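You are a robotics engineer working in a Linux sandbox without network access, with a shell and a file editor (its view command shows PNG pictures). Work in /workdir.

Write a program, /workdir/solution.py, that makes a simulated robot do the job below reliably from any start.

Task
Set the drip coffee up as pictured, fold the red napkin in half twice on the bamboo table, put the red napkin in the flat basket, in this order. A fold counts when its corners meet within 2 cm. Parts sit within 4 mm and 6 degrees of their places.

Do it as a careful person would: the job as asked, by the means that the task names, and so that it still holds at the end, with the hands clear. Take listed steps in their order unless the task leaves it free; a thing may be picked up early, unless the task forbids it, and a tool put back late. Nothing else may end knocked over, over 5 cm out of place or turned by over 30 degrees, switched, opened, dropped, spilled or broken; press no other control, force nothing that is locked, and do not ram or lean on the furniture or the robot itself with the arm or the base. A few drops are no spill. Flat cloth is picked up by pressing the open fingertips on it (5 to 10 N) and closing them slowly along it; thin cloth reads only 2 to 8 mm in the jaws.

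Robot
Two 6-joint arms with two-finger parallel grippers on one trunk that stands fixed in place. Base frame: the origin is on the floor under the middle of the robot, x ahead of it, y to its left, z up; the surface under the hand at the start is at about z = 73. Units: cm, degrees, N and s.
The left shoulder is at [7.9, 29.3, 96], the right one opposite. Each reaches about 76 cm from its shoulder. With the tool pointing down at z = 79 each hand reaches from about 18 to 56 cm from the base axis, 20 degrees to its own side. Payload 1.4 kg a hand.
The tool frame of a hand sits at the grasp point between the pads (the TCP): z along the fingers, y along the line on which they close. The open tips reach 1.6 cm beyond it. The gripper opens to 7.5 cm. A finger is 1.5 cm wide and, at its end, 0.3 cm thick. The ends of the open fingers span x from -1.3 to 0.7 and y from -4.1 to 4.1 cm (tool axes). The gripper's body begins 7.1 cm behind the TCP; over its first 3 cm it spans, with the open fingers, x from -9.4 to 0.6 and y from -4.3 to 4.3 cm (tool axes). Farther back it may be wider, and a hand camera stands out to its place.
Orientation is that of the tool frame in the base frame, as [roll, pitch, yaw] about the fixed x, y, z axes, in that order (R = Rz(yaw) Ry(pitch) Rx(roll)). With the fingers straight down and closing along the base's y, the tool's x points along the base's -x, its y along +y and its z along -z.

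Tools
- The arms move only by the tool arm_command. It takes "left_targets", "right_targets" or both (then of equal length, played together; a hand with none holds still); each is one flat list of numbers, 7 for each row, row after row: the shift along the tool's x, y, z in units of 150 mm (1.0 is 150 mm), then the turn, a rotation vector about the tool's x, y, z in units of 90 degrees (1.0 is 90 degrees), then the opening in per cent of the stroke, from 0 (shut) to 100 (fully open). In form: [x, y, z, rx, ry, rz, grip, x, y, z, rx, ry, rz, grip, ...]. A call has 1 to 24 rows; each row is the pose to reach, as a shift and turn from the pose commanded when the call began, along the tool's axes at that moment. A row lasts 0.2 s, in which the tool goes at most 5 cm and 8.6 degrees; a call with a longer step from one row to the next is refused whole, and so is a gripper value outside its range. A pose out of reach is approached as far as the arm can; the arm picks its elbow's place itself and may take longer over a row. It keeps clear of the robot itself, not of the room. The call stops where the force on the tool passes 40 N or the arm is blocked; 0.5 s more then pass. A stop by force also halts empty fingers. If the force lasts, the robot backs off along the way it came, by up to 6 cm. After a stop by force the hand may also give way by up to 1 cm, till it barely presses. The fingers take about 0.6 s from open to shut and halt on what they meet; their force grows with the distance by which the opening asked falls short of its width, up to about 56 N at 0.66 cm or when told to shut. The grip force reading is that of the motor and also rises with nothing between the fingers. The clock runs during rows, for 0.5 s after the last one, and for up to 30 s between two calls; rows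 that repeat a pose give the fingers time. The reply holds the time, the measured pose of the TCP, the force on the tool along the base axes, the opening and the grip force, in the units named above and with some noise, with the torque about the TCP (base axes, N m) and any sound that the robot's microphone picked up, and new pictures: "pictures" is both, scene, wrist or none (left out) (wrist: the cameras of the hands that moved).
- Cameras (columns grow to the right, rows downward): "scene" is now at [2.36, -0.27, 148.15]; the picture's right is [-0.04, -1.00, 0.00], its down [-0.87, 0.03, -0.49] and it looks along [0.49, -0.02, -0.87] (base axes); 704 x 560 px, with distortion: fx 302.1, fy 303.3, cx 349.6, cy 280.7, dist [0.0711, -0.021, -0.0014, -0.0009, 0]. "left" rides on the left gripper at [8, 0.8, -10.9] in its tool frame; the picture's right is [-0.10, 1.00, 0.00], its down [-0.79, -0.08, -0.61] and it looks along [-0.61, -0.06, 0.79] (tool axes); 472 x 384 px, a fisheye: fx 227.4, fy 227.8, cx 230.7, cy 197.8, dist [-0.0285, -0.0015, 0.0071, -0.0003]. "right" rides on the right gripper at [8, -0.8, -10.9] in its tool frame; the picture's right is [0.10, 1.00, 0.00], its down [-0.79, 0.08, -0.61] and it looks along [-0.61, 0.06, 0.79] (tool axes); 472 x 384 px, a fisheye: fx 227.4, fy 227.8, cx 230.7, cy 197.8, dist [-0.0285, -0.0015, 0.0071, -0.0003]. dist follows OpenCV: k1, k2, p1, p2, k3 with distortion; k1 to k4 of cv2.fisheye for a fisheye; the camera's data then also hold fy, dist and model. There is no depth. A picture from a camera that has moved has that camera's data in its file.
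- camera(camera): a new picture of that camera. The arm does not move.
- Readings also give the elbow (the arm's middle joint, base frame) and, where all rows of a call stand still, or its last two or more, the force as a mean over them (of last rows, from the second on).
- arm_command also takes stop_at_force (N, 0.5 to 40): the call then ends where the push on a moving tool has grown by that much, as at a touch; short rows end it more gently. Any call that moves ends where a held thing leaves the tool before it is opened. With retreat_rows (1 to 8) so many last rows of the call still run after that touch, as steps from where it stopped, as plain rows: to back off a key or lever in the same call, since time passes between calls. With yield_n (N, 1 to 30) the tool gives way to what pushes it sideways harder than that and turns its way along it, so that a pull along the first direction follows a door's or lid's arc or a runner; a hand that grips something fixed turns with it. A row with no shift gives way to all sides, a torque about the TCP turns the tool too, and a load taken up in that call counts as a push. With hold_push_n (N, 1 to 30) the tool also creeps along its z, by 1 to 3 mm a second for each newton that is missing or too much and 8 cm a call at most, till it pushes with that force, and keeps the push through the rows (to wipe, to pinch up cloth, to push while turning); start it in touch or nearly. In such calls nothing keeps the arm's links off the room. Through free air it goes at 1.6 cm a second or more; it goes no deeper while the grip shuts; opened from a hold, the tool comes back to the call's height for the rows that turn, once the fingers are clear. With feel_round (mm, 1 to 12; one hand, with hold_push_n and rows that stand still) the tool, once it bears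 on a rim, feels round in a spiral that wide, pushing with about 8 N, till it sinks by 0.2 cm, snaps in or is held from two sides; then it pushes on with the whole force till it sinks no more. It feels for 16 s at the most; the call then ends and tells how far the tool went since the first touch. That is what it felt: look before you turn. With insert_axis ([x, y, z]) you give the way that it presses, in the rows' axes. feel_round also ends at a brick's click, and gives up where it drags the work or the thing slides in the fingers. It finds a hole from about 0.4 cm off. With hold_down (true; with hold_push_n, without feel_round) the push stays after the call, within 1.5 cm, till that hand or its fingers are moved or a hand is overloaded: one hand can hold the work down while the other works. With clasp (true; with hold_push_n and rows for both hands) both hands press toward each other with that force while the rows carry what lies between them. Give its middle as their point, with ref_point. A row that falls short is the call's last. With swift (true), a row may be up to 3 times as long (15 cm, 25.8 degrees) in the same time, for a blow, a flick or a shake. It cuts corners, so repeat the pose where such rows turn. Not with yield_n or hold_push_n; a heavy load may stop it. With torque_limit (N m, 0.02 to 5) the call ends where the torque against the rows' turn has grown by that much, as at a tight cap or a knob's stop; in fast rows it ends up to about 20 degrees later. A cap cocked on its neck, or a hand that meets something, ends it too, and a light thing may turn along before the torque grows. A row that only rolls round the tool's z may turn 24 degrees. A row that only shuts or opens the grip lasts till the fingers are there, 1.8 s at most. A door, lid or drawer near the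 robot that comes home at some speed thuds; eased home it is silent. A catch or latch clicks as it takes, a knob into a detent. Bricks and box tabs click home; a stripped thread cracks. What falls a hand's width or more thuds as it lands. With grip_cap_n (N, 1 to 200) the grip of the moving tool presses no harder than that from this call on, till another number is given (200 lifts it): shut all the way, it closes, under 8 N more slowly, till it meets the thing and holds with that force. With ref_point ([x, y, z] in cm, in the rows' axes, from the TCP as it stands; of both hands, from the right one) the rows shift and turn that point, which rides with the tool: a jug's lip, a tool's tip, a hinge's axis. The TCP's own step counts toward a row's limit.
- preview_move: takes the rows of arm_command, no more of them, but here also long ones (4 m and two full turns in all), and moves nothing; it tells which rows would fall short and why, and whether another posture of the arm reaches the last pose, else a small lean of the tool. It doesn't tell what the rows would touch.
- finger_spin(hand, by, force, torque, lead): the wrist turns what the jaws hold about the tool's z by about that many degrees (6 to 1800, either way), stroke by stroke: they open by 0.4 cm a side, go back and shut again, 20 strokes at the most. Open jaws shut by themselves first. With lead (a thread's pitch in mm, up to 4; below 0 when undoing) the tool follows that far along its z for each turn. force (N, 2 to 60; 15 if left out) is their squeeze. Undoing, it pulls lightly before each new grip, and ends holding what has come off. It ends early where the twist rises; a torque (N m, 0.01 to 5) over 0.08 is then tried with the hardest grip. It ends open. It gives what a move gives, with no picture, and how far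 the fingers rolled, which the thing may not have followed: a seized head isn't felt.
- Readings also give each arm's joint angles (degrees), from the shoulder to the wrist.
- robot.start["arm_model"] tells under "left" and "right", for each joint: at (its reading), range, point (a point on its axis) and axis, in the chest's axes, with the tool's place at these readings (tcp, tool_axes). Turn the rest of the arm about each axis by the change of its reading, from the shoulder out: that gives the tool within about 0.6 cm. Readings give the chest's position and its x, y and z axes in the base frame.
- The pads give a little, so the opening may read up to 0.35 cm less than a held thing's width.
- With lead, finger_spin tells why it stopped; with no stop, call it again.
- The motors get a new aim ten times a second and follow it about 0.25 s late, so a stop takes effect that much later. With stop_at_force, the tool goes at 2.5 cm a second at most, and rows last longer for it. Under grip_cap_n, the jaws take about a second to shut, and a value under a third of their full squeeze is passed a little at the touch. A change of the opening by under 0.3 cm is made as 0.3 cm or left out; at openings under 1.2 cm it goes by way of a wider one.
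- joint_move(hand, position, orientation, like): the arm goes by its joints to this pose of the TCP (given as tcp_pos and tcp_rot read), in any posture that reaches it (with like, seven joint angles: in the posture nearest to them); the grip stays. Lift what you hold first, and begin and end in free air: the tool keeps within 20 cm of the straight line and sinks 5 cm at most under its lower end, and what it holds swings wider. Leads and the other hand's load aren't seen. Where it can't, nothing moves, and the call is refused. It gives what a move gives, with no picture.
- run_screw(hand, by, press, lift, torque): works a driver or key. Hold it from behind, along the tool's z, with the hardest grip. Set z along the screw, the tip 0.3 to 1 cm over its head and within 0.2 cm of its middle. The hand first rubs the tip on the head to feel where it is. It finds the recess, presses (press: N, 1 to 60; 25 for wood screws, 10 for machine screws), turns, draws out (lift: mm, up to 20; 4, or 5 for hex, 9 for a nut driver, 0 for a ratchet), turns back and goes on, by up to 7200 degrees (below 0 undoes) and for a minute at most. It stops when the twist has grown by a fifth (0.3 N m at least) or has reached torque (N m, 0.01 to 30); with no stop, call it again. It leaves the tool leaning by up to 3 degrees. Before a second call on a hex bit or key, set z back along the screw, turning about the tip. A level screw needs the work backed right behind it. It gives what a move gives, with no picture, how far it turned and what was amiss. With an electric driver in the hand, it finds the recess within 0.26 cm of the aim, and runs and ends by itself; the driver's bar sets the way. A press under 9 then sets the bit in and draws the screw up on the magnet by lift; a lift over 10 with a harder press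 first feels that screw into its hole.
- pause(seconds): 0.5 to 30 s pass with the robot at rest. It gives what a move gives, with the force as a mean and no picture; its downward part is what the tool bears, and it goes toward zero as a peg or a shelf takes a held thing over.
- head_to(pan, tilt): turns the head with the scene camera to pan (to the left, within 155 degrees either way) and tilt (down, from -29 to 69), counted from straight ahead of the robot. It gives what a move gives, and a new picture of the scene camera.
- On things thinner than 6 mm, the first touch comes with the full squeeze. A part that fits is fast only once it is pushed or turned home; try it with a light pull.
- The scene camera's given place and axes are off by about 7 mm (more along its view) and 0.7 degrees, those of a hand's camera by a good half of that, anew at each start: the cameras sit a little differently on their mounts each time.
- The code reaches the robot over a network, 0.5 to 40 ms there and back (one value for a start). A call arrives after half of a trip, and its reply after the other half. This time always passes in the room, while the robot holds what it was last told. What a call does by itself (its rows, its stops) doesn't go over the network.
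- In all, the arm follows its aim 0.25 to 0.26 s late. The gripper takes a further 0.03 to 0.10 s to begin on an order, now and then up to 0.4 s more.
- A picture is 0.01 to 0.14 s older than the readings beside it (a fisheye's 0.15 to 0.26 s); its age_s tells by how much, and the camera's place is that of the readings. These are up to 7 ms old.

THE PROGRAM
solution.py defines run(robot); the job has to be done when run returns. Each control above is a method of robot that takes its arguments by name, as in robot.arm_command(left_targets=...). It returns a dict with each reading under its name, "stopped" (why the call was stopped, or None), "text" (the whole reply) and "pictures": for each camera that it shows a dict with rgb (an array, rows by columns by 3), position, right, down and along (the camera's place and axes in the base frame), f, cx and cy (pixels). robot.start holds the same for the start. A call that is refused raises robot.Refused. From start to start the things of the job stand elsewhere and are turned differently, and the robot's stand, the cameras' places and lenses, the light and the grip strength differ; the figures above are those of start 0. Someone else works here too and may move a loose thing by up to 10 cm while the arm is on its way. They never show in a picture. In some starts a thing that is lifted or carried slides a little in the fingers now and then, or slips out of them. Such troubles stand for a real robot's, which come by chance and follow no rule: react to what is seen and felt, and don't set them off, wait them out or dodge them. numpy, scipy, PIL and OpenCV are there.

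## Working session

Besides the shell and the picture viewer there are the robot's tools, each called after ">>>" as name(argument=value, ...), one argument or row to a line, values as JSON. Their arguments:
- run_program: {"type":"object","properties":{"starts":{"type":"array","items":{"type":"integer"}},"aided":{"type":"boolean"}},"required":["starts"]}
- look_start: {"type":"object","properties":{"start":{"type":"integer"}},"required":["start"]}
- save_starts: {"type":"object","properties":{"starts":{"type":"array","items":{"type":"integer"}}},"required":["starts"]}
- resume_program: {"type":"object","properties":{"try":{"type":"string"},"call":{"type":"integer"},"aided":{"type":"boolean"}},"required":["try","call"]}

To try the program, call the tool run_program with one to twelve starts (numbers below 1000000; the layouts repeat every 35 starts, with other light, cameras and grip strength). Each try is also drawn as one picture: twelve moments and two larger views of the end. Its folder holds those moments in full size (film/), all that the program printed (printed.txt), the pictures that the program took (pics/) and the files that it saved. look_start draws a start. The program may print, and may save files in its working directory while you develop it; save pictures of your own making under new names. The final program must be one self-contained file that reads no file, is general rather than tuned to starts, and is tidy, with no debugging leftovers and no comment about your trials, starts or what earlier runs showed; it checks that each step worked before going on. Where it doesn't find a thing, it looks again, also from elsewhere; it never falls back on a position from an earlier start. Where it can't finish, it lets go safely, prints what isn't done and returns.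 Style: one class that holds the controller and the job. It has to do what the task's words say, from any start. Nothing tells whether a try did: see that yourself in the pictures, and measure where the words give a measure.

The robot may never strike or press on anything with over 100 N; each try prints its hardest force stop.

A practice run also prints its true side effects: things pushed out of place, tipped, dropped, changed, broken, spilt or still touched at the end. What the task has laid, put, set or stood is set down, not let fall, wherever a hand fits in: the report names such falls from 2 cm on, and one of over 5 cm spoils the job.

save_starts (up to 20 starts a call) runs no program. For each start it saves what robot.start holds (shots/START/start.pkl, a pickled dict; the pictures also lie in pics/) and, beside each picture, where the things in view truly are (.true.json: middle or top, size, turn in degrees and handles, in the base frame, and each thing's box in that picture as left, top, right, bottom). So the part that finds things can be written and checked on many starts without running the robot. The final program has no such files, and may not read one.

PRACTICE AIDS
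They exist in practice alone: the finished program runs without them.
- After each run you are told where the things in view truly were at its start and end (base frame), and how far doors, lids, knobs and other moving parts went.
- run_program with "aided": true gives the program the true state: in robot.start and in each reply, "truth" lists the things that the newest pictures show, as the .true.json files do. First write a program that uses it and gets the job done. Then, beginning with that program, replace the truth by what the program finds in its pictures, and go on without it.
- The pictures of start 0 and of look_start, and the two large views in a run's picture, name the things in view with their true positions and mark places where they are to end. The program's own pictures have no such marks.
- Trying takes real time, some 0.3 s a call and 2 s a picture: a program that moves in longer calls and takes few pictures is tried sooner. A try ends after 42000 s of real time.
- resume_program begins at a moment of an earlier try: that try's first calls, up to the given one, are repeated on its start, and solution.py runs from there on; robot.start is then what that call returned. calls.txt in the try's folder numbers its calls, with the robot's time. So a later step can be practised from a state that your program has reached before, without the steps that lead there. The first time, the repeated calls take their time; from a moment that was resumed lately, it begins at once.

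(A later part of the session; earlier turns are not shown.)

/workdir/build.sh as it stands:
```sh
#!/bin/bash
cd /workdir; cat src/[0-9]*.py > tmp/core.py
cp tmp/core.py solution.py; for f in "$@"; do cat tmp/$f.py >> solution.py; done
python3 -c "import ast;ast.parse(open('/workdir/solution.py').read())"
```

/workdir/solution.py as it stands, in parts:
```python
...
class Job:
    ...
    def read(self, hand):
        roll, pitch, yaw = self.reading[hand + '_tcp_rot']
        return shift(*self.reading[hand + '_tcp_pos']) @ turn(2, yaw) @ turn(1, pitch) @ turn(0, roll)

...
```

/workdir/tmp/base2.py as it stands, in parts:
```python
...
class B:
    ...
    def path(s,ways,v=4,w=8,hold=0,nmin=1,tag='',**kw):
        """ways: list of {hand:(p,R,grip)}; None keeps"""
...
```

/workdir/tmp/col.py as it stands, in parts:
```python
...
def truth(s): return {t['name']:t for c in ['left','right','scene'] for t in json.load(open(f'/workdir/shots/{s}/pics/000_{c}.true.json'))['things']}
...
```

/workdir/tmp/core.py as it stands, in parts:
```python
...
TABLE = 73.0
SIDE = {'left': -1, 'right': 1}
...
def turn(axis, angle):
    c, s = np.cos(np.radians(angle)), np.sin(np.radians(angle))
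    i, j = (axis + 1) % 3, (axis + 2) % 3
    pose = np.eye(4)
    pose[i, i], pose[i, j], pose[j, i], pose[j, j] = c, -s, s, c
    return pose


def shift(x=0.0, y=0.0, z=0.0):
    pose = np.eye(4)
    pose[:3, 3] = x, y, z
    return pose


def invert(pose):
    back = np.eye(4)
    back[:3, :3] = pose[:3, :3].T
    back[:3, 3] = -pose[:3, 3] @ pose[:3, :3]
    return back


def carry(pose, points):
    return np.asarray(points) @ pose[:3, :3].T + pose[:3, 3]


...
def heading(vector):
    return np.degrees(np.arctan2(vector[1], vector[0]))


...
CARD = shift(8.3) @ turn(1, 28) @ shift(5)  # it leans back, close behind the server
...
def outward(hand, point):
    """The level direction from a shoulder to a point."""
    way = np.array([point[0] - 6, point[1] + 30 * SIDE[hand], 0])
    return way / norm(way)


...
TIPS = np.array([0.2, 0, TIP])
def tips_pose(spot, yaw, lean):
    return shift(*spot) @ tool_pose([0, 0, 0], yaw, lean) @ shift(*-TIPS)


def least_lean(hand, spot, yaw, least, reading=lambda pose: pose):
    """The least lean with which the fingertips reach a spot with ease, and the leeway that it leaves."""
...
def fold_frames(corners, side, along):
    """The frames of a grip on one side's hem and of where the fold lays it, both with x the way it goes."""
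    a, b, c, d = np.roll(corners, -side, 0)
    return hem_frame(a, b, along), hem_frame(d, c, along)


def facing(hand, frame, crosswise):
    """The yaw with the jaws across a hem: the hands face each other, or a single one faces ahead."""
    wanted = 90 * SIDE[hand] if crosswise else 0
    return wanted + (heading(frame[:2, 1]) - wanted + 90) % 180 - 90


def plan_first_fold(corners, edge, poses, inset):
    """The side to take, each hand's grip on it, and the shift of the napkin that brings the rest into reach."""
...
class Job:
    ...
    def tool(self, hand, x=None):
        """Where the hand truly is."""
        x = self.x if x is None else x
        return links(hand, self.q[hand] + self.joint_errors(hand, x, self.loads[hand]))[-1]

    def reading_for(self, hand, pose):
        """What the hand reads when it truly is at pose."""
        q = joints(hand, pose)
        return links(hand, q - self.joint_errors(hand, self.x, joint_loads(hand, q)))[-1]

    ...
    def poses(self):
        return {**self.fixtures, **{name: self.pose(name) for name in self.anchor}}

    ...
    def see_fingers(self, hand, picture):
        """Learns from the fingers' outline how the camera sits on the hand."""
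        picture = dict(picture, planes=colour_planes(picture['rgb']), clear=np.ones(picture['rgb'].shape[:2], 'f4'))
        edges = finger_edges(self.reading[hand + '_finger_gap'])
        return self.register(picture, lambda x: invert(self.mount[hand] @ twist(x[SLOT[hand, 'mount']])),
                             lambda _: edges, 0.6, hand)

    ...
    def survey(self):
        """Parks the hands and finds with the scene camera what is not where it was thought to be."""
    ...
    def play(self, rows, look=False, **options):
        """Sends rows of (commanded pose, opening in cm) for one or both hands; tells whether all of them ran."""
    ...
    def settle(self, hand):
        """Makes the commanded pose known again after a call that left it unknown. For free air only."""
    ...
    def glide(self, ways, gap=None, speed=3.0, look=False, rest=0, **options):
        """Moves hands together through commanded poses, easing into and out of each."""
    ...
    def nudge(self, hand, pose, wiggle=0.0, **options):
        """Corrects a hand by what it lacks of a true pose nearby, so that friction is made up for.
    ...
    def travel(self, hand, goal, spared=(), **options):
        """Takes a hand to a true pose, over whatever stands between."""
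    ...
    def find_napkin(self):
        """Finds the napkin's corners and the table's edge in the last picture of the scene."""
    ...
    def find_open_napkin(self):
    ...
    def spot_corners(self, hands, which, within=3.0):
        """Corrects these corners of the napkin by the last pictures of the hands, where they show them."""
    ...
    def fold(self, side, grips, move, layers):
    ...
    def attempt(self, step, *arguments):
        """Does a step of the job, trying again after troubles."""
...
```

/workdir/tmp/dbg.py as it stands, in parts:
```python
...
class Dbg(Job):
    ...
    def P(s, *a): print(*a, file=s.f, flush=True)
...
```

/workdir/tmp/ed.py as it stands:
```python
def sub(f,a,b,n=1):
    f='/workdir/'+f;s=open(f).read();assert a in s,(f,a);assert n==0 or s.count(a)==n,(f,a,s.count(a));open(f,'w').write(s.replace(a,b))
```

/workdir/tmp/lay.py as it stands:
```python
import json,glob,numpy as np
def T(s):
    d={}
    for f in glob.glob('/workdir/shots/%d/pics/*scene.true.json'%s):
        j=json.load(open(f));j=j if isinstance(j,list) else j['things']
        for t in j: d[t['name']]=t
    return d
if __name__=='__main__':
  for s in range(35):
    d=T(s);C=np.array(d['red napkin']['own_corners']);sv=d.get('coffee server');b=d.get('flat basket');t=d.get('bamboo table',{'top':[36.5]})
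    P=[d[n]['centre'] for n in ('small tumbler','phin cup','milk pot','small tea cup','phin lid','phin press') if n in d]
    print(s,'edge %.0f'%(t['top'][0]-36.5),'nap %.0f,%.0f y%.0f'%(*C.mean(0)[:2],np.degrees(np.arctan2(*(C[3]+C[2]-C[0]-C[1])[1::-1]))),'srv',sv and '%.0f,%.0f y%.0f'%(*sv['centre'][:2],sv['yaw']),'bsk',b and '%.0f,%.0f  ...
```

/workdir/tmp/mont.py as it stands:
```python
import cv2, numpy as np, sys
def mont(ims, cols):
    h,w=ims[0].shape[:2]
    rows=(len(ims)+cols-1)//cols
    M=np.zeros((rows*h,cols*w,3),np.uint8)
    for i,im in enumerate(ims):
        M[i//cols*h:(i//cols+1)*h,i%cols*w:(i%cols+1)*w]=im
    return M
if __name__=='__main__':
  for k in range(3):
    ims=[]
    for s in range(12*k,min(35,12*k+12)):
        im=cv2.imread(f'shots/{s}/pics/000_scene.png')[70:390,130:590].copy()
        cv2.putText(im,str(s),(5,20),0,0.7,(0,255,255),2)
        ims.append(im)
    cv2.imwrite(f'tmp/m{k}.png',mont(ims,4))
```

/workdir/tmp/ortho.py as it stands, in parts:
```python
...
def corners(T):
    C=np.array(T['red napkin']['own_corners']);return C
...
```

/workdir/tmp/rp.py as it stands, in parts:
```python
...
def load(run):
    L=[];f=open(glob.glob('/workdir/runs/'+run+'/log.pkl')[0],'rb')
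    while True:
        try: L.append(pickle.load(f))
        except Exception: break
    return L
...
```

```bash
cd /workdir/tmp; python3 st.py 020 'lay|survey'; cat st.py ov2.py
```

```text
146 
  20l lay: -6.2,-1.3,z1.2 | -5.9,0.6,z2.1
  22l sweep: -5.1,-1.2,z1.3 | -2.6,1.1,z1.0
  24l sweep: -5.3,-0.6,z1.2 | -3.8,1.8,z2.7
  26l sweep: -5.7,-0.5,z1.3 | -3.6,1.8,z2.7
  28s surve: -5.7,-0.5,z1.3 | -3.6,1.8,z2.7
  37l nudge: -3.2,-2.9 | -3.8,2.1,z2.9 || 2.8,-4.7,z-1.7 | 3.4,-9.7,z-4.0
  38l lay: -5.3,0.0 | -5.1,2.2,z2.7 || 2.2,-0.1,z0.8 | 2.0,-2.3,z-2.4
  39l sweep: -5.2,0.0,z-1.1 | -5.1,2.1,z2.7 || 2.1,-0.1,z1.8 | 2.0,-2.2,z-2.0
  40l sweep: -6.0,-0.2,z-0.8 | -4.8,1.8,z2.4 || 2.7,0.2,z1.4 | 1.5,-1.8,z-1.8
  41l sweep: -6.0,-0.2,z-0.8 | -4.8,1.8,z2.4 || 2.7,0.2,z1.4 | 1.5,-1.8,z-1.8
  42s surve: -6.0,-0.2,z-0.8 | -4.8,1.8,z2.4 || 2.7,0.2,z1.4 | 1.5,-1.8,z-1.8
  52r lay: -7.1,-1.1 | -4.5,1.0,z3.1 || 3.8,0.3 | 1.2,-1.8,z-3.1
  53r sweep: -7.1,-1.1 | -4.5,1.0,z3.1 || 3.8,0.3 | 1.2,-1.8,z-3.1
  54s surve: -7.1,-1.1 | -4.5,1.0,z3.1 || 3.8,0.3 | 1.2,-1.8,z-3.1
152 
  20r nudge: -7.2,-0.5,z1.1 | -7.6,0.7,z1.6
  21r nudge: -7.2,-0.5,z1.1 | -7.8,0.6,z1.2
  22l lay: -7.8,-0.6,z1.1 | -7.8,0.5,z0.8
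  24l sweep: -5.1,-0.1,z0.7 | -7.0,0.8
  26l sweep: -2.8,-0.3 | -7.2,0.8
  28l sweep: -3.9,-0.2,z1.1 | -7.1,0.8,z0.7
  30s surve: -3.9,-0.2,z1.1 | -7.1,0.8,z0.7
  39l nudge: -3.4,-2.4,z2.5 | -6.5,-0.6,z1.0 || 0.5,-7.4,z-3.7 | 3.6,-9.2,z-2.2
  40l lay: -4.0,-4.5,z2.7 | -6.5,-0.7,z1.1 || 1.9,-5.4,z-4.4 | 4.4,-9.2,z-2.8
  41l sweep: -4.2,-3.4,z-0.8 | -6.5,-0.7,z1.1 || 1.2,-2.5,z-2.3 | 3.5,-5.2,z-4.2
  42l sweep: -3.6,-1.4 | -6.6,-0.8 || 0.4,-0.7,z-1.3 | 3.4,-1.3,z-1.6
  43l sweep: -3.6,-1.4 | -6.6,-0.8 || 0.4,-0.7,z-1.3 | 3.4,-1.3,z-1.6
  44s surve: -3.6,-1.4 | -6.6,-0.8 || 0.4,-0.7,z-1.3 | 3.4,-1.3,z-1.6
  54r lay: -2.6,2.7,z-2.6 | -8.2,-0.1 || -3.7,-2.9 | 1.9,-0.1,z-2.6
  55r sweep: -2.7,2.9,z-2.5 | -8.0,-0.3 || -3.4,-3.2 | 1.9,0.0,z-2.5
  56s surve: -2.7,2.9,z-2.5 | -8.0,-0.3 || -3.4,-3.2 | 1.9,0.0,z-2.5
161 
  20l nudge: -6.4,-1.2,z4.4 | -6.9,1.5,z1.1
  21l nudge: -6.6,-1.1,z4.3 | -6.9,1.6,z1.1
  22r nudge: -6.6,-1.1,z4.3 | -7.0,1.4
  23r nudge: -6.6,-1.1,z4.3 | -6.9,1.4
  24l lay: -7.7,-0.6 | -5.6,0.7
  26l sweep: -4.4,-0.3 | -5.8,0.8
  28l sweep: -4.6,-0.3 | -5.8,0.8
  30l sweep: -4.6,-0.3 | -5.8,0.8
  32s surve: -4.6,-0.3 | -5.8,0.8
  41l lay: -0.8,-3.5,z-3.4 | -5.4,0.3 || -3.5,0.2 | 1.1,-3.6,z-4.0
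  42l sweep: -0.8,-3.5,z-3.4 | -5.4,0.3 || -3.5,0.2 | 1.1,-3.6,z-4.0
  43l sweep: -0.8,-3.5,z-3.4 | -5.4,0.3 || -3.5,0.2 | 1.1,-3.6,z-4.0
  44l sweep: -0.8,-3.5,z-3.4 | -5.4,0.3 || -3.5,0.2 | 1.1,-3.6,z-4.0
  45s surve: -0.8,-3.5,z-3.4 | -5.4,0.3 || -3.5,0.2 | 1.1,-3.6,z-4.0
  55r lay: -0.8,0.0,z-1.3 | -9.0,-16.7,z1.1 || -4.3,0.3,z0.9 | 3.9,17.0,z-1.5
  56r sweep: -0.8,0.0,z-1.3 | -9.0,-16.7,z1.1 || -4.3,0.3,z0.9 | 3.9,17.0,z-1.5
  57s surve: -0.8,0.0,z-1.3 | -9.0,-16.7,z1.1 || -4.3,0.3,z0.9 | 3.9,17.0,z-1.5
163 
  20r nudge: -7.3,0.1,z3.1 | -6.6,0.2,z1.2
  21l lay: -7.6,-0.5 | -6.0,-0.1
  23l sweep: -7.3,-0.5 | -5.5,-0.1
  25l sweep: -7.3,-0.5 | -5.5,-0.1
  27l sweep: -7.3,-0.5 | -5.5,-0.1
  29s surve: -7.3,-0.5 | -5.5,-0.1
  38l lay: -8.8,-4.7,z1.5 | -5.3,0.2 || 5.1,-2.5,z-4.5 | 1.6,-7.4,z-3.5
  39l sweep: -5.9,-4.8,z-1.6 | -5.3,0.2 || 2.5,2.2 | 1.9,-2.8,z-2.0
  40l sweep: -7.1,-5.0,z-1.3 | -5.3,0.3 || 3.8,3.4 | 2.0,-1.9,z-1.5
  41l sweep: -7.3,-5.0,z-1.3 | -5.2,0.3 || 4.1,3.3 | 2.0,-2.0,z-1.6
  42s surve: -7.3,-5.0,z-1.3 | -5.2,0.3 || 4.1,3.3 | 2.0,-2.0,z-1.6
  52r lay: -12.7,1.2,z1.5 | -4.9,-0.9 || 9.8,-3.8,z-2.3 | 2.0,-1.7,z-1.3
  53r sweep: -12.7,1.2,z1.5 | -4.9,-0.9 || 9.8,-3.8,z-2.3 | 2.0,-1.7,z-1.3
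  54s surve: -12.7,1.2,z1.5 | -4.9,-0.9 || 9.8,-3.8,z-2.3 | 2.0,-1.7,z-1.3
166 RuntimeError: the fingers did not catch the napkin
  20r nudge: -7.1,-0.8,z0.8 | -8.4,0.4
  21l lay: -6.1,0.1 | -8.9,0.5
  23l sweep: -6.1,0.1 | -8.2,0.2,z0.8
  25l sweep: -6.1,0.1 | -8.2,0.2
  27l sweep: -6.1,0.1 | -8.2,0.2
  29s surve: -6.1,0.1 | -8.2,0.2
  38l lay: -3.0,-4.7,z1.9 | -7.1,0.3 || 1.1,-5.8,z-2.0 | 5.2,-10.8
  39l sweep: -1.5,-8.3,z2.2 | -7.1,0.3 || 0.5,-1.8,z-2.2 | 6.1,-10.4
  40l sweep: 1.3,-10.5 | -7.1,0.2 || -2.0,0.6,z-0.7 | 6.4,-10.1
  41l sweep: 1.3,-10.5 | -7.1,0.2 || -2.0,0.6,z-0.7 | 6.4,-10.1
  42s surve: 1.3,-10.5 | -7.1,0.2 || -2.0,0.6,z-0.7 | 6.4,-10.1
173 RuntimeError: the fingers did not catch the napkin
  20r nudge: -5.7,-0.7,z1.5 | -6.6,0.3,z1.3
  21l lay: -5.3,-1.0 | -7.4,0.2
  23l sweep: -5.2,-0.9 | -7.3,0.5
  25l sweep: -5.2,-0.9 | -7.3,0.5
  27l sweep: -5.2,-0.9 | -7.3,0.5
  29s surve: -5.2,-0.9 | -7.3,0.5
  38l lay: -5.6,-3.5,z-3.7 | -7.5,0.6 || 2.6,-3.2 | 4.5,-7.3,z-4.2
  39l sweep: -8.0,-2.7,z-2.0 | -7.5,0.7 || 2.5,-3.1 | 2.0,-6.5,z-3.1
  40l sweep: -8.0,-2.7,z-2.0 | -7.5,0.7 || 2.5,-3.1 | 2.0,-6.5,z-3.1
  41l sweep: -8.0,-2.7,z-2.0 | -7.5,0.7 || 2.5,-3.1 | 2.0,-6.5,z-3.1
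  42s surve: -8.0,-2.7,z-2.0 | -7.5,0.7 || 2.5,-3.1 | 2.0,-6.5,z-3.1
# st.py RUN : per start, the napkin's corner errors at each picture from the lay on (compact)
from rp import *
import re
for d in sorted(glob.glob('/workdir/runs/'+sys.argv[1]+'*')):
    L=load(d.split('/')[-1]);print(d.split('start')[-1],open(d+'/out.txt').read().count('Traceback') and open(d+'/out.txt').read().split('\n')[-4][:100] or '')
    last=None;line=''
    for e in L:
        t=e['state']['truth'].get('red napkin');w=e['where']
        if not t or e['n']==last or not re.search(sys.argv[2] if len(sys.argv)>2 else 'lay|survey|pinch$',w) or t['lies_open']==1: continue
        last=e['n'];C=np.array(t['own_corners'])
        f=lambda v:'%.1f,%.1f'%(v[0],v[1])+(',z%.1f'%v[2] if abs(v[2])>.7 else '')
        g=[e['state']['reading'][h+'_finger_gap'] for h in SIDE]
        s='  %d%s %s: %s | %s'%(e['i'],e['cam'][0],w.split('>')[-1][:5],f(C[0]-C[3]),f(C[1]-C[2]))
        if norm(C[0]-C[1])<29 and t['lies_open']<.48: s+=' || %s | %s'%(f(C[1]-C[0]),f(C[2]-C[3]))
        if 'pinch' in w: s+=' g%.2f,%.2f'%tuple(g)
        print(s)
# ov2.py cols scale run:obs,obs ... 
from rp import *
ims=[];sc=float(sys.argv[2])
for spec in sys.argv[3:]:
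  run,obs=spec.split(':');L=load(run.replace('_','_start'))
  for a in obs.split(','):
    e=L[int(a)];p=pic(e);im=p['rgb'][...,::-1]
    if e['cam']=='scene':
        u=project(p,carry(invert(camera_pose(p)),e['state']['truth']['red napkin']['centre']))
        im=cv2.resize(cv2.getRectSubPix(np.ascontiguousarray(im),(140,90),tuple(u)),(280,180),interpolation=cv2.INTER_CUBIC)
    else: im=im[50:266,68:404][::-1,::-1];im=cv2.resize(im,(280,180),interpolation=cv2.INTER_AREA) if sc<=1 else im
    im=cv2.resize(im,(int(280*sc),int(180*sc)),interpolation=cv2.INTER_CUBIC);cv2.putText(im,run[4:]+':'+a+e['cam'][0],(3,14),0,.5,(0,0,0),2);ims.append(im)
cv2.imwrite('/workdir/tmp/a.png',mont(ims,int(sys.argv[1])))
```

View /workdir/runs/020_start146/film.png

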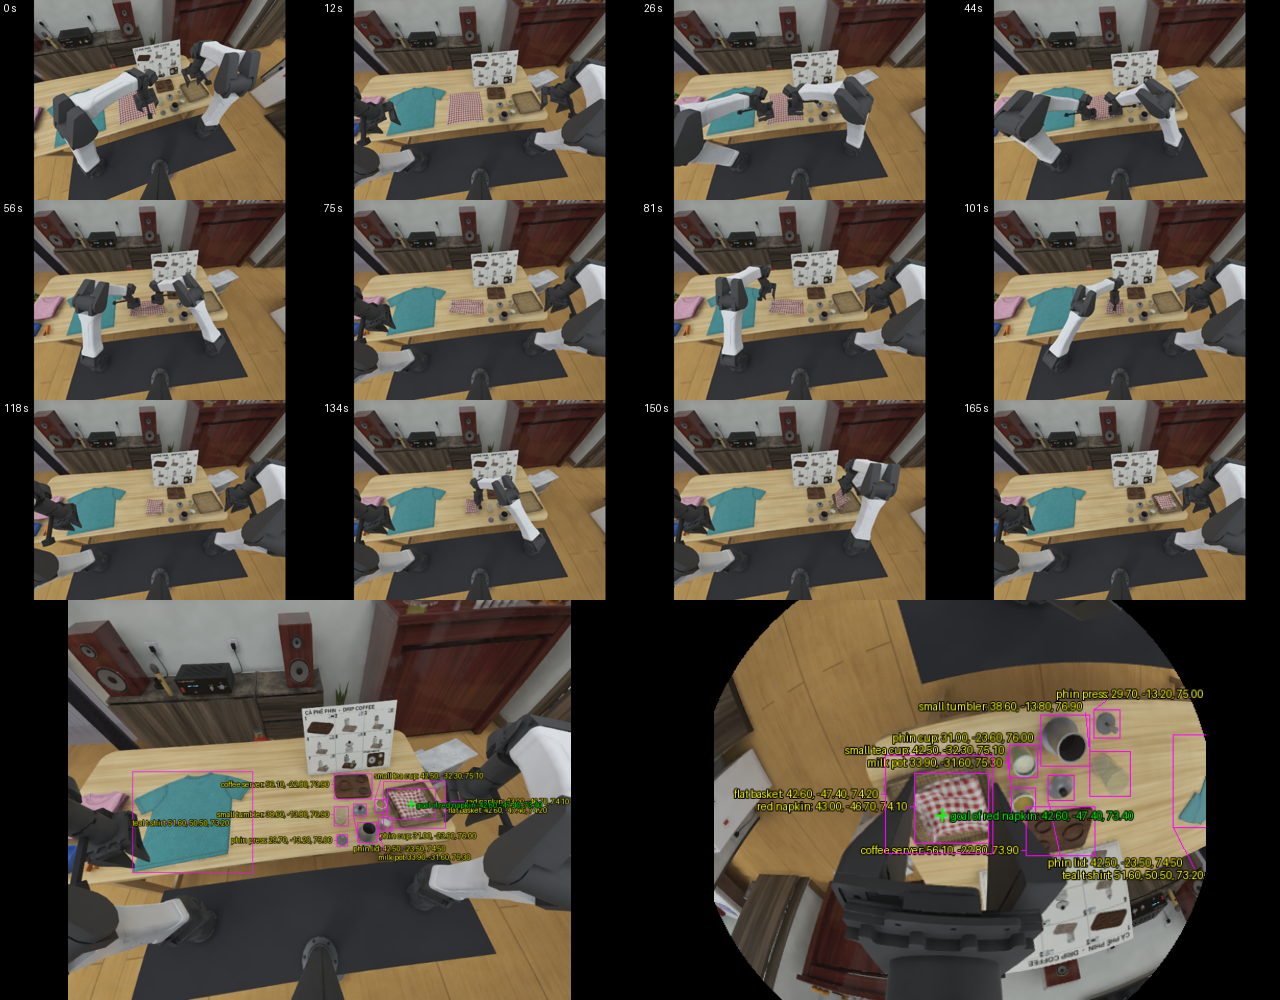

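```bash
cd /workdir/tmp
python3 st.py 019 'survey'; head -c 600 ../runs/019_start111/out.txt; python3 st.py 018 survey
```

```text
111 
  22s surve: -1.1,-0.7,z1.2 | -2.6,-0.1,z1.5
  36s surve: -0.1,-0.8 | -2.3,2.4 || -1.5,1.0,z1.0 | 0.7,-2.2,z1.1
  46s surve: 0.3,8.8,z-3.1 | -1.7,7.0,z-3.4 || 0.9,-4.6 | 2.9,-2.8
117 
  23s surve: -3.1,-0.5 | -1.5,0.3,z1.5
  36s surve: -0.7,-0.4 | -1.1,1.9,z-2.3 || -2.0,-1.1,z1.4 | -1.6,-3.4,z4.1
  47s surve: 6.1,3.4,z1.0 | -3.3,4.5,z0.8 || -3.1,-1.9 | 6.3,-3.0
126 
  24s surve: -4.4,-1.2 | -2.0,0.3,z1.5
  38s surve: -2.6,-1.2,z0.7 | 0.5,1.0,z-1.2 || 3.7,-0.3 | 0.6,-2.5,z1.4
  48s surve: 3.6,-1.9 | -6.0,4.1 || -4.6,-1.0 | 5.0,-7.0
128 RuntimeError: the fingers did not catch the napkin
  21s surve: -0.5,-0.5,z1.4 | -1.6,0.4,z1.5
131 
  25s surve: -3.9,-1.3 | -11.5,0.2,z0.7 || -3.4,-28.5 | 4.2,-30.0
  38s surve: -3.6,-1.2 | -17.7,13.7,z1.2 || -7.6,-3.7,z0.7 | 6.5,-18.6
  49s surve: -8.6,7.7 | -11.8,16.3,z2.0 || -0.8,-1.9,z1.6 | 2.4,-10.5
138 
  23s surve: -6.5,-1.0,z1.1 | -3.3,0.0,z1.4
  36s surve: -5.9,-1.3,z1.2 | -4.3,14.1,z3.7 || 3.4,-1.9,z2.5 | 1.8,-17.3
  46s surve: -0.9,12.4 | -0.6,10.0 || 5.4,-13.8 | 5.1,-11.4
{'step': 0.5, 'open': 4, 'ahead': 1, 'wipe': 4, 'rise': 0, 'gap1': 5, 'deep1': 4.4, 'roll1': 0, 'scoop1': 0, 'low1': 1.0, 'gap2': 5.2, 'deep2': 4.4, 'roll2': 4, 'scoop2': 1, 'low2': 1.6, 'along': 0, 'gap3': 6, 'deep3': 4.8, 'roll3': 7, 'coffee': 0}
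#1 t4 w14 survey>park>travel l 19 [22.   41.06 99.9 ] lag [-0.03  0.08 -0.11] F [0.9, -0.2, 0.2] gap 7.51 0.0 
#2 t6 w20 survey>park>travel r 7 [ 22.11 -40.88  99.9 ] lag [ 0.09  0.06 -0.08] F [1.4, -0.6, 1.1] gap 7.51 0.0 
  obs0 s  
  obs1 s  ser:96 phi:78 lid:96 tea:82 pre:81 pot:82 tum:50 bas:73  | tumbler off [-17.83   5.5   -1.2 ] tilt 0.1 ERR76 RuntimeError: the fingers did not catch the napkin
77 RuntimeError: the fingers did not catch the napkin
78 
  26s surve: -0.5,2.4 | -2.5,0.7
  39s surve: 0.5,0.7 | -4.5,0.2 || -1.3,-5.0,z-1.5 | 3.7,-4.5,z-1.4
  51s surve: -2.2,-2.4 | -3.7,-4.7 || 2.9,-1.6 | 4.4,0.7
93 RuntimeError: the fingers did not catch the napkin
96 RuntimeError: the fingers did not catch the napkin
99 
  26s surve: -0.7,1.1 | -2.2,1.0
  39s surve: -4.5,-1.1 | -1.6,-1.3 || 3.9,-4.9 | 1.0,-4.7
  52s surve: -3.3,-0.5 | -5.1,-2.1 || -2.4,-4.8 | -0.6,-3.2
```

```bash
cd /workdir/tmp; python3 - <<'E'
from rp import *
for r in ['019_start111','018_start76']:
    try:
        L=load(r);print(r,[(e['i'],e['cam'][0],e['where'].split('>')[-1][:4]) for e in L])
    except Exception as x: print(x)
E
ls ../runs | grep -E '^01[689]'; cat rp.py | head -30
```

```text
019_start111 [(0, 's', 'surv'), (1, 's', 'surv'), (2, 'l', 'trav'), (3, 'r', 'trav'), (4, 'l', 'swee'), (5, 'r', 'swee'), (6, 'l', 'swee'), (7, 'r', 'swee'), (8, 'l', 'pinc'), (9, 'r', 'pinc'), (10, 'l', 'pinc'), (11, 'r', 'pinc'), (12, 'l', 'swee'), (13, 'r', 'swee'), (14, 'l', 'swee'), (15, 'r', 'swee'), (16, 'l', 'swee'), (17, 'r', 'swee'), (18, 'l', 'swee'), (19, 'r', 'swee'), (20, 'l', 'nudg'), (21, 'r', 'nudg'), (22, 's', 'surv'), (23, 'l', 'trav'), (24, 'l', 'swee'), (25, 'l', 'swee'), (26, 'l', 'pinc'), (27, 'l', 'pinc'), (28, 'l', 'swee'), (29, 'l', 'swee'), (30, 'l', 'swee'), (31, 'l', 'nudg'),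 (32, 'l', 'lay'), (33, 'l', 'lay'), (34, 'l', 'lay'), (35, 'l', 'lay'), (36, 's', 'surv'), (37, 'r', 'trav'), (38, 'r', 'swee'), (39, 'r', 'swee'), (40, 'r', 'swee'), (41, 'r', 'swee'), (42, 'r', 'swee'), (43, 'r', 'swee'), (44, 'r', 'lay'), (45, 'r', 'lay'), (46, 's', 'surv')]
018_start76 [(0, 's', 'surv'), (1, 's', 'surv'), (2, 'l', 'trav'), (3, 'r', 'trav'), (4, 'l', 'swee'), (5, 'r', 'swee'), (6, 'l', 'swee'), (7, 'r', 'swee'), (8, 'l', 'pinc'), (9, 'r', 'pinc'), (10, 'l', 'pinc'), (11, 'r', 'pinc')]
016_start35
016_start36
016_start38
016_start43
016_start45
016_start46
016_start48
016_start52
016_start53
016_start54
016_start55
016_start57
018_start76
018_start77
018_start78
018_start93
018_start96
018_start99
019_start111
019_start117
019_start126
019_start128
019_start131
019_start138
import pickle,cv2,numpy as np,sys,glob,copy
sys.path.insert(0,'/workdir/tmp')
import core as c
from core import *
from mont import mont
from shapefit import drawfit,NM
np.set_printoptions(precision=2,suppress=True,linewidth=170)
def load(run):
    L=[];f=open(glob.glob('/workdir/runs/'+run+'/log.pkl')[0],'rb')
    while True:
        try: L.append(pickle.load(f))
        except Exception: break
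    return L
def pic(e): return dict(e['pic'],rgb=cv2.imdecode(e['png'],1))
def job(e):
    j=Job.__new__(Job);j.__dict__.update(copy.deepcopy(e['state']));j.pictures={};return j
def show(j,cam,sc=2,names=None):
    p=j.pictures[cam];P={n:j.pose(n) for n in j.anchor}
    return drawfit(p,p['rgb'],j.eye(cam),P,sc,names)
def crop(j,cam,name,im,sc,half=110,z=3):
    u=project(j.pictures[cam],carry(invert(j.eye(cam))@j.pose(name),[0,0,z]))
    x,y=int(u[0]*sc),int(u[1]*sc);h=int(half*sc)
    im=cv2.copyMakeBorder(im,h,h,h,h,0);return im[max(y,0):max(y,0)+2*h,max(x,0):max(x,0)+2*h]
if __name__=='__main__':
    L=load(sys.argv[1]);name=sys.argv[2];ims=[];sc=float(sys.argv[3]);half=int(sys.argv[4])
    for a in sys.argv[5:]:
        raw=a.endswith('r');e=L[int(a.rstrip('r'))];j=job(e);j.observe(e['cam'],pic(e))
        im=show(j,e['cam'],sc,['basket'] if raw else None)
        if raw: im=cv2.resize(pic(e)['rgb'][...,::-1],None,fx=sc,fy=sc,interpolation=cv2.INTER_CUBIC)
        if name!='all': im=crop(j,e['cam'],name,im,sc,half)
```

```bash
cd /workdir/tmp; python3 ov2.py 4 1.2 019_111:8,9,10,11,18,19,20,21,22,23,24,25,26,27,30,31,32,33,34,35,36,37,38,39
```

```text
(no output)
```

View /workdir/tmp/a.png

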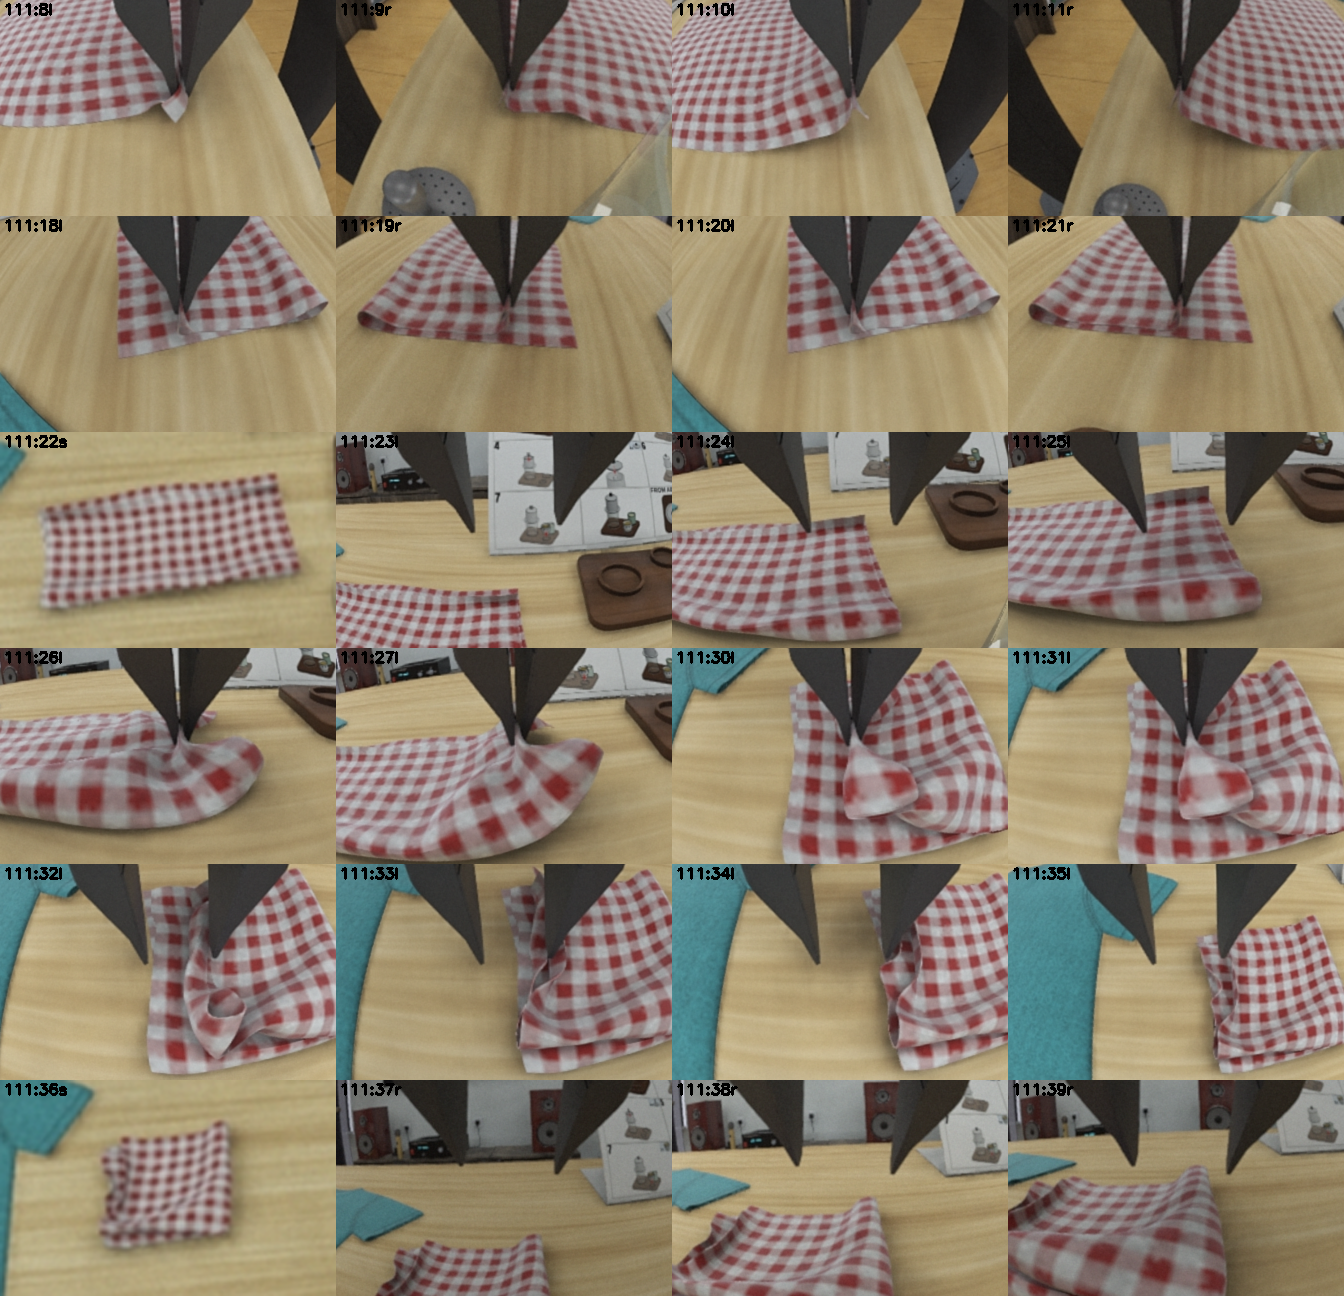

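```bash
cd /workdir; cat src/35_search.py | sed -n 40,90p; python3 - <<'E'
import sys;sys.path.insert(0,'tmp')
from rp import *
L=load('020_start146');print(L[5]['state']['truth']['red napkin'])
E
cd tmp; python3 lay.py
```

```text
    return poses[:4] + [pose @ turn(2, 180) for pose in poses[:4] if name == 'server']


def find_on_table(picture, camera, name):
    """The search's poses, fitted and scored, the best first."""
    def edges_at(pose):
        return unhidden_edges(name, {name: camera @ pose}, camera[:3, 3])

    finds, none = [], np.zeros((1, 3))
    for pose in search_table(picture, camera, name):
        pose = fit_edges(picture, invert(camera) @ pose, np.diag([0.4, 0.4, 0.05, 0.3, 0.3, 4]) ** 2, edges_at)[0]
        score = match(picture, pose, edges_at(pose), none) * likeness(picture, pose, name, none)
        finds.append((score[0], camera @ pose))
    return sorted(finds, key=lambda find: -find[0])


# The spots of the table at which pictures are read for cloth and for the table's edge.
PITCH = 0.2
GRID = np.dstack(np.meshgrid(np.arange(12, 85, PITCH), np.arange(-68, 58, PITCH), TABLE + 0.2, indexing='ij'))


def from_above(picture, camera):
    """The picture's planes at the grid's spots, with colours beyond the table's, and where they can be seen."""
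    pixels = project(picture, carry(invert(camera), GRID))
    return sample(picture['planes'], pixels) - picture['tint'], sample(picture['clear'], pixels) > 0.9


def cloth_spots(picture, camera):
    """The spots that the largest patch of red and white check covers."""
    planes, clear = from_above(picture, camera)
    light, blue, red = np.moveaxis(planes, 2, 0)
    pink = (blue + 0.7 * red > 0.135) & (light + 1.5 * red > 0.35) & clear
    check = cv2.blur((pink & (red > 0.08)).astype(np.float32), (11, 11)) > 0.2
    mask = pink & (cv2.dilate(check.astype(np.uint8), np.ones((13, 13), np.uint8)) > 0)
    count, labels = cv2.connectedComponents(mask.astype(np.uint8))
    return GRID[labels == 1 + np.argmax(np.bincount(labels[mask] - 1, minlength=1))] if count > 1 else GRID[:0, 0]


def cloth_corners(spots):
    """The corners of a patch, counter-clockwise from the near left, and its frame."""
    (x, y), _, angle = cv2.minAreaRect(spots[:, :2].astype(np.float32))
    frame = shift(x, y, TABLE) @ turn(2, (angle + 45) % 90 - 45)
    return spots[np.argmax(carry(invert(frame), spots)[:, :2] @ np.sign(CORNERS[:, :2]).T, axis=0)], frame


def table_edge(picture, camera, y):
    """How far ahead the table begins near y."""
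    light = np.median(from_above(picture, camera)[0][:, abs(GRID[0, :, 1] - y) < 22, 0], axis=1)[:150]
    return GRID[3 + np.argmax((light[6:] - light[:-6]) * light[6:] ** 2), 0, 0]
{'name': 'red napkin', 'centre': [45.2, 7.6, 73.0], 'corners': [[29.3, 23.1, 73.1], [29.8, -7.2, 73.1], [60.2, -7.3, 73.1], [59.6, 23.0, 73.1]], 'top_z': 73.2, 'own_corners': [[29.3, 23.1, 73.1], [29.8, -7.2, 73.1], [60.2, -7.3, 73.1], [59.6, 23.0, 73.1]], 'lies_open': 1.0}
0 edge 24 nap 46,20 y2 srv 55,-6 y-92 bsk 44,-31 y-91 part ymax 3
1 edge 28 nap 52,12 y5 srv 62,-20 y-80 bsk 48,-43 y-91 part ymax -7
2 edge 28 nap 46,22 y-4 srv 61,-5 y-93 bsk 45,-33 y-99 part ymax 2
3 edge 28 nap 50,18 y1 srv 62,-14 y-80 bsk 54,-38 y-92 part ymax -3
4 edge 28 nap 51,22 y-3 srv 67,-5 y-83 bsk 46,-33 y-85 part ymax 2
5 edge 34 nap 58,13 y-3 srv 70,-15 y-79 bsk 54,-43 y-90 part ymax -9
6 edge 24 nap 45,8 y-0 srv 56,-23 y-94 bsk 43,-47 y-85 part ymax -13
7 edge 18 nap 37,7 y-4 srv 52,-24 y-72 bsk 36,-48 y-91 part ymax -12
8 edge 18 nap 42,16 y3 srv 51,-16 y-81 bsk 38,-38 y-93 part ymax -4
9 edge 34 nap 53,7 y-6 srv 64,-24 y-90 bsk 54,-48 y-94 part ymax -13
10 edge 28 nap 48,23 y-2 srv 66,-6 y-104 bsk 46,-33 y-92 part ymax 2
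11 edge 24 nap 42,23 y-3 srv 56,-7 y-81 bsk 42,-33 y-88 part ymax 2
12 edge 28 nap 48,12 y-2 srv 61,-18 y-85 bsk 46,-42 y-90 part ymax -10
13 edge 28 nap 50,26 y-2 srv 58,-5 y-87 bsk 50,-29 y-90 part ymax 7
14 edge 28 nap 51,18 y-3 srv 60,-14 y-90 bsk 51,-38 y-93 part ymax -4
15 edge 28 nap 48,21 y-0 srv 60,-4 y-93 bsk 55,-33 y-88 part ymax 2
16 edge 34 nap 55,8 y-5 srv 66,-25 y-95 bsk 54,-48 y-83 part ymax -13
17 edge 34 nap 55,11 y-2 srv 66,-22 y-89 bsk 51,-43 y-86 part ymax -10
18 edge 34 nap 58,22 y2 srv 67,-10 y-75 bsk 52,-33 y-88 part ymax 1
19 edge 24 nap 46,17 y4 srv 62,-14 y-91 bsk 41,-37 y-90 part ymax -2
20 edge 24 nap 42,21 y-7 srv 54,-9 y-90 bsk 38,-33 y-91 part ymax 0
21 edge 28 nap 47,12 y1 srv 60,-15 y-89 bsk 48,-42 y-85 part ymax -9
22 edge 0 nap 58,22 y-7 srv 65,-8 y-95 bsk 54,-33 y-92 part ymax -0
23 edge 28 nap 48,7 y0 srv 64,-24 y3 bsk 51,-47 y-87 part ymax -14
24 edge 34 nap 56,11 y-9 srv 67,-19 y-71 bsk 58,-43 y-87 part ymax -7
25 edge 34 nap 57,18 y-2 srv 65,-11 y-93 bsk 52,-38 y-83 part ymax -4
26 edge 24 nap 41,12 y-2 srv 55,-18 y-89 bsk 44,-43 y-88 part ymax -8
27 edge 34 nap 55,11 y-2 srv 66,-21 y91 bsk 55,-42 y-88 part ymax -7
28 edge 28 nap 53,28 y-2 srv 62,-2 y81 bsk 60,-28 y-82 part ymax 7
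29 edge 18 nap 37,13 y-0 srv 50,-18 y-91 bsk 39,-43 y-89 part ymax -7
30 edge 34 nap 55,17 y-2 srv 66,-15 y-85 bsk 53,-37 y-92 part ymax -1
31 edge 34 nap 56,12 y-7 srv 68,-16 y-89 bsk 52,-42 y-92 part ymax -9
32 edge 28 nap 47,18 y0 srv 63,-13 y-94 bsk 46,-37 y-90 part ymax -2
33 edge 24 nap 48,12 y-3 srv 61,-22 y-89 bsk 41,-43 y-85 part ymax -9
34 edge 28 nap 50,16 y-2 srv 60,-13 y-90 bsk 46,-38 y-94 part ymax -4
```

```bash
cd /workdir; cat > tmp/x3.py <<'E'

import os
K=int(os.getcwd().split('start')[-1].split('_')[0])
V=dict(step=.5,open=3,rise=0,side=6,gap1=5,deep1=4.4,roll1=0,scoop1=0,low1=1.0,short1=0,skew1=0,wipe1=4)
def tc(s): return np.array(s.truth['red napkin']['own_corners'])
def rep(s,label):
    C=tc(s);s.P('@',label,'|',' '.join('%.1f,%.1f,%.1f'%tuple(c) for c in C-s.C0),'top %.1f'%(s.truth['red napkin']['top_z']-73),'g',[s.reading[h+'_finger_gap'] for h in SIDE],'obs',s.nobs-1,'t%.0f'%s.reading['clock'])
def tp(s,hand,frame,x,z,roll,both,lean=None):
    spot=carry(frame,[x,0,z]);yaw=facing(hand,frame,both)
    if abs(frame[0,0])>.5 and not both:
        out=heading(outward(hand,spot));yaw=out+(yaw-out+90)%180-90
    pose=tips_pose(spot,yaw,least_lean(hand,spot,yaw,lean or 12*both,lambda p:s.reading_for(hand,p))[0]);pivot=frame@shift(x,0,z)
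    return pivot@turn(1,-roll)@invert(pivot)@pose
def approach(s,ff,x,gap,roll,far=True,lean=None,hover=1.1):
    both=len(ff())>1
    if far:
        for h in ff(): s.travel(h,tp(s,h,ff()[h],x,8,roll,both,lean),gap=gap,look=True)
        s.spot_corners(ff(),range(4))
    for z in (4,hover):
        s.glide({h:[s.reading_for(h,tp(s,h,f,x,z,roll,both,lean))] for h,f in ff().items()},gap=gap,speed=2,look=z<3 or far)
        if far: s.spot_corners(ff(),range(4),1.5)
    s.anchor.pop('napkin',None)
    for h,f in ff().items():
        g=tp(s,h,f,x,hover-.4,roll,both,lean)
        if norm((g-s.tool(h))[:2,3])>.2: s.nudge(h,g)
def press(s,fr,gap,F=7,**o):
    s.play({h:[(s.aim[h],gap)]*6 for h in fr},hold_push_n=F,**o)
    for h,f in fr.items():
        t=invert(f)@s.tool(h);s.P('@   tips',h[0],carry(t,TIPS),'roll %.1f'%(np.degrees(t[2,1])*np.sign(t[0,1])),s.reading[h+'_force'],s.reading[h+'_moment'])
def shut(s,hands,g,step=.5,F=7,look=True,**o):
    for _ in range(4):
        G={h:s.reading[h+'_finger_gap'] for h in hands};sh=[*np.linspace(0,1,int(max(abs(v-g) for v in G.values())/step)+2)[1:],1]
        if s.play({h:[(s.aim[h],G[h]+(g-G[h])*a) for a in sh] for h in hands},look=look,hold_push_n=F,**o): break
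def lift(s,hands,z,gap=None,look=True):
    s.glide({h:[shift(z=z)@s.aim[h]] for h in hands},gap=gap,speed=1.5,look=look)
    for h in hands: s.settle(h)
def off(s,hands,gap):
    s.play({h:[(shift(z=z)@s.aim[h],gap) for z in (.3,.8,1.5,2.5,3.5,4,4,4,4,4)] for h in hands},look=True)
    for h in hands: s.settle(h)
def hem(s,hand,side,along): return lambda:{hand:fold_frames(s.corners,side,along)[0]}
def iron(s,ff,xs):
    for x in xs:
        approach(s,ff,x,0,0,False,hover=2.5);press(s,ff(),0);shut(s,ff(),0);rep(s,'pressed %.1f'%x);off(s,ff(),0);rep(s,' after')
def e_progress(s):
    ff=hem(s,'left',3,13.3)
    for i,g in enumerate((2.5,1.6,1.0,.6,0)):
        approach(s,ff,4.6-2.6,5.2,1,i==0,hover=2 if i else 1.1);press(s,ff(),5.2);shut(s,ff(),g);rep(s,'shut %.1f'%g)
        s.corners=s.corners+(tc(s)-s.C0)[3]*[1,1,0];s.C0=s.C0+(tc(s)-s.C0)[3]*[1,1,0]
        off(s,ff(),5.2);rep(s,' released')
    iron(s,ff,[2.6,1.8,3.4])
def e_soft(s):
    for hand,side,along,g,cap,wait in (('left',3,13.3,0,2,0),('right',1,-13.3*-1,0.3,200,0),('left',3,0,0,200,0)):
        s.survey();s.find_napkin();s.C0=tc(s);ff=hem(s,hand,side,along if hand=='left' else -along*-1*(-1 if side==1 else 1)*-1)
        approach(s,ff,2,5.2,1);press(s,ff(),5.2,grip_cap_n=cap);shut(s,ff(),g,grip_cap_n=cap);rep(s,'shut %.1f cap %d force %.1f'%(g,cap,s.reading[hand+'_finger_force']))
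        lift(s,ff(),5);rep(s,' lifted');lift(s,ff(),-4.6,look=False);off(s,ff(),5.2);rep(s,' released')
        if cap==200 and g==0:
            approach(s,ff,9,0,0,False);press(s,ff(),0)
            s.play({hand:[(shift(y=-.1*i)@s.aim[hand],0) for i in range(48)]},look=True,hold_push_n=5);rep(s,'dragged awake 10s');off(s,ff(),0)
def e_small(s):
    for hand,side,along,gap,deep in (('left',3,13.3,3.7,3.3),('right',1,13.3,3.7,3.3),('left',3,-2,3.4,3.1),('right',1,-2,4.1,3.7),('left',0,-3,2.4,2.0)):
        s.survey();s.find_napkin();s.C0=tc(s);ff=hem(s,hand,side,along)
        approach(s,ff,deep-gap/2,gap,1);press(s,ff(),gap);shut(s,ff(),0,.3);rep(s,'shut gap %.1f deep %.1f'%(gap,deep))
        lift(s,ff(),4);rep(s,' lifted');lift(s,ff(),-3.6,look=False);off(s,ff(),4);rep(s,' released')
def e_diag(s):
    for hand,i,gap,deep in (('left',0,3.4,2.6),('right',1,3.4,2.6),('left',0,4.8,4.4),('right',1,4.8,4.4)):
        s.survey();s.find_napkin();s.C0=tc(s)
        ff=lambda:{hand:shift(*s.corners[i][:2],TABLE)@turn(2,heading(s.corners[i-2]-s.corners[i]))}
        approach(s,ff,deep-gap/2,gap,1);press(s,ff(),gap);shut(s,ff(),0,.3);rep(s,'diag %d gap %.1f deep %.1f'%(i,gap,deep))
        lift(s,ff(),4);rep(s,' lifted');lift(s,ff(),-3.6,look=False);off(s,ff(),4);rep(s,' released')
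def e_tent(s,gap,F,lean,inset):
    ff=lambda:{h:fold_frames(s.corners,0,-SIDE[h]*(15.1-inset))[0] for h in SIDE}
    for i,roll in enumerate((0,1,2,-1,3,-2)):
        approach(s,ff,15.1,gap,roll,i==0,lean);s.C0=tc(s);press(s,ff(),gap,F);shut(s,SIDE,gap-3,F=F);rep(s,'tent roll %.0f'%roll)
        shut(s,SIDE,gap,1,F,look=False);off(s,SIDE,gap);rep(s,' back');s.corners=s.corners+(tc(s)-s.C0)*[1,1,0]
def e_fold(s):
    s.fold(*plan_first_fold(s.corners,s.edge,s.poses(),V['side']),1);s.survey();rep(s,'folded');s.find_napkin()
    ff=lambda:{'left':fold_frames(s.corners,0,10)[0]};s.travel('left',tp(s,'left',ff()['left'],1,8,0,False),gap=0,look=True);iron(s,ff,[.8,1.8])
    s.survey();rep(s,'end')
def exp(s):
    for hand in SIDE: s.see_fingers(hand, s.robot.start['pictures'][hand])
    s.attempt(s.survey);s.fixtures['card'] = shift(*s.pose('server')[:3, 3]) @ CARD
    s.find_open_napkin();s.C0=tc(s)
    {175:e_progress,186:e_soft,195:e_small,194:e_diag,177:lambda s:e_tent(s,7.5,7,12,2.5),190:lambda s:e_tent(s,6,10,38,4),207:e_fold}[K](s)
Dbg.run=exp
E
sed -i "s/ff=hem(s,hand,side,along if hand=='left' else -along\*-1\*(-1 if side==1 else 1)\*-1)/ff=hem(s,hand,side,along)/; s/-13.3\*-1/13.3/" tmp/x3.py
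./build.sh dbg x3; python3 - <<'E'
import sys;sys.path.insert(0,'/workdir/tmp')
from core import *
C=np.array([[30,30,73],[30,0,73],[60,0,73],[60,30,73.]])
for side,al in ((3,13.3),(1,13.3),(0,10),(0,-3)): print(side,al,fold_frames(C,side,al)[0][:2].round(1))
print([k%35 for k in (175,186,195,194,177,190,207)])
E
```

```text
3 13.3 [[-0.   1.   0.  58.3]
 [-1.  -0.   0.  30. ]]
1 13.3 [[ 0.  -1.   0.  31.7]
 [ 1.   0.   0.   0. ]]
0 10 [[ 1.  0.  0. 30.]
 [ 0.  1.  0. 25.]]
0 -3 [[ 1.  0.  0. 30.]
 [ 0.  1.  0. 12.]]
[0, 11, 20, 19, 2, 15, 32]
```

```bash
cd /workdir; python3 - <<'E'
import sys;sys.path.insert(0,'tmp')
from ed import sub
sub('tmp/x3.py',"ff=hem(s,'left',3,13.3)","ff=hem(s,'left',3,-13.3)")
sub('tmp/x3.py',"""        s.corners=s.corners+(tc(s)-s.C0)[3]*[1,1,0];s.C0=s.C0+(tc(s)-s.C0)[3]*[1,1,0]
        off(s,ff(),5.2);rep(s,' released')
""","""        off(s,ff(),5.2);D=(tc(s)-s.C0)*[1,1,0];D[0]=D[1]+D[3]-D[2];s.corners=s.corners+D;s.C0=s.C0+D;rep(s,' released')
""")
sub('tmp/x3.py',"(('left',3,13.3,0,2,0)","(('left',3,-13.3,0,2,0)")
sub('tmp/x3.py',"(('left',3,13.3,3.7,3.3)","(('left',3,-13.3,3.7,3.3)")
E
./build.sh dbg x3; python3 -c "import ast;ast.parse(open('/workdir/solution.py').read())"
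```

```text
(no output)
```

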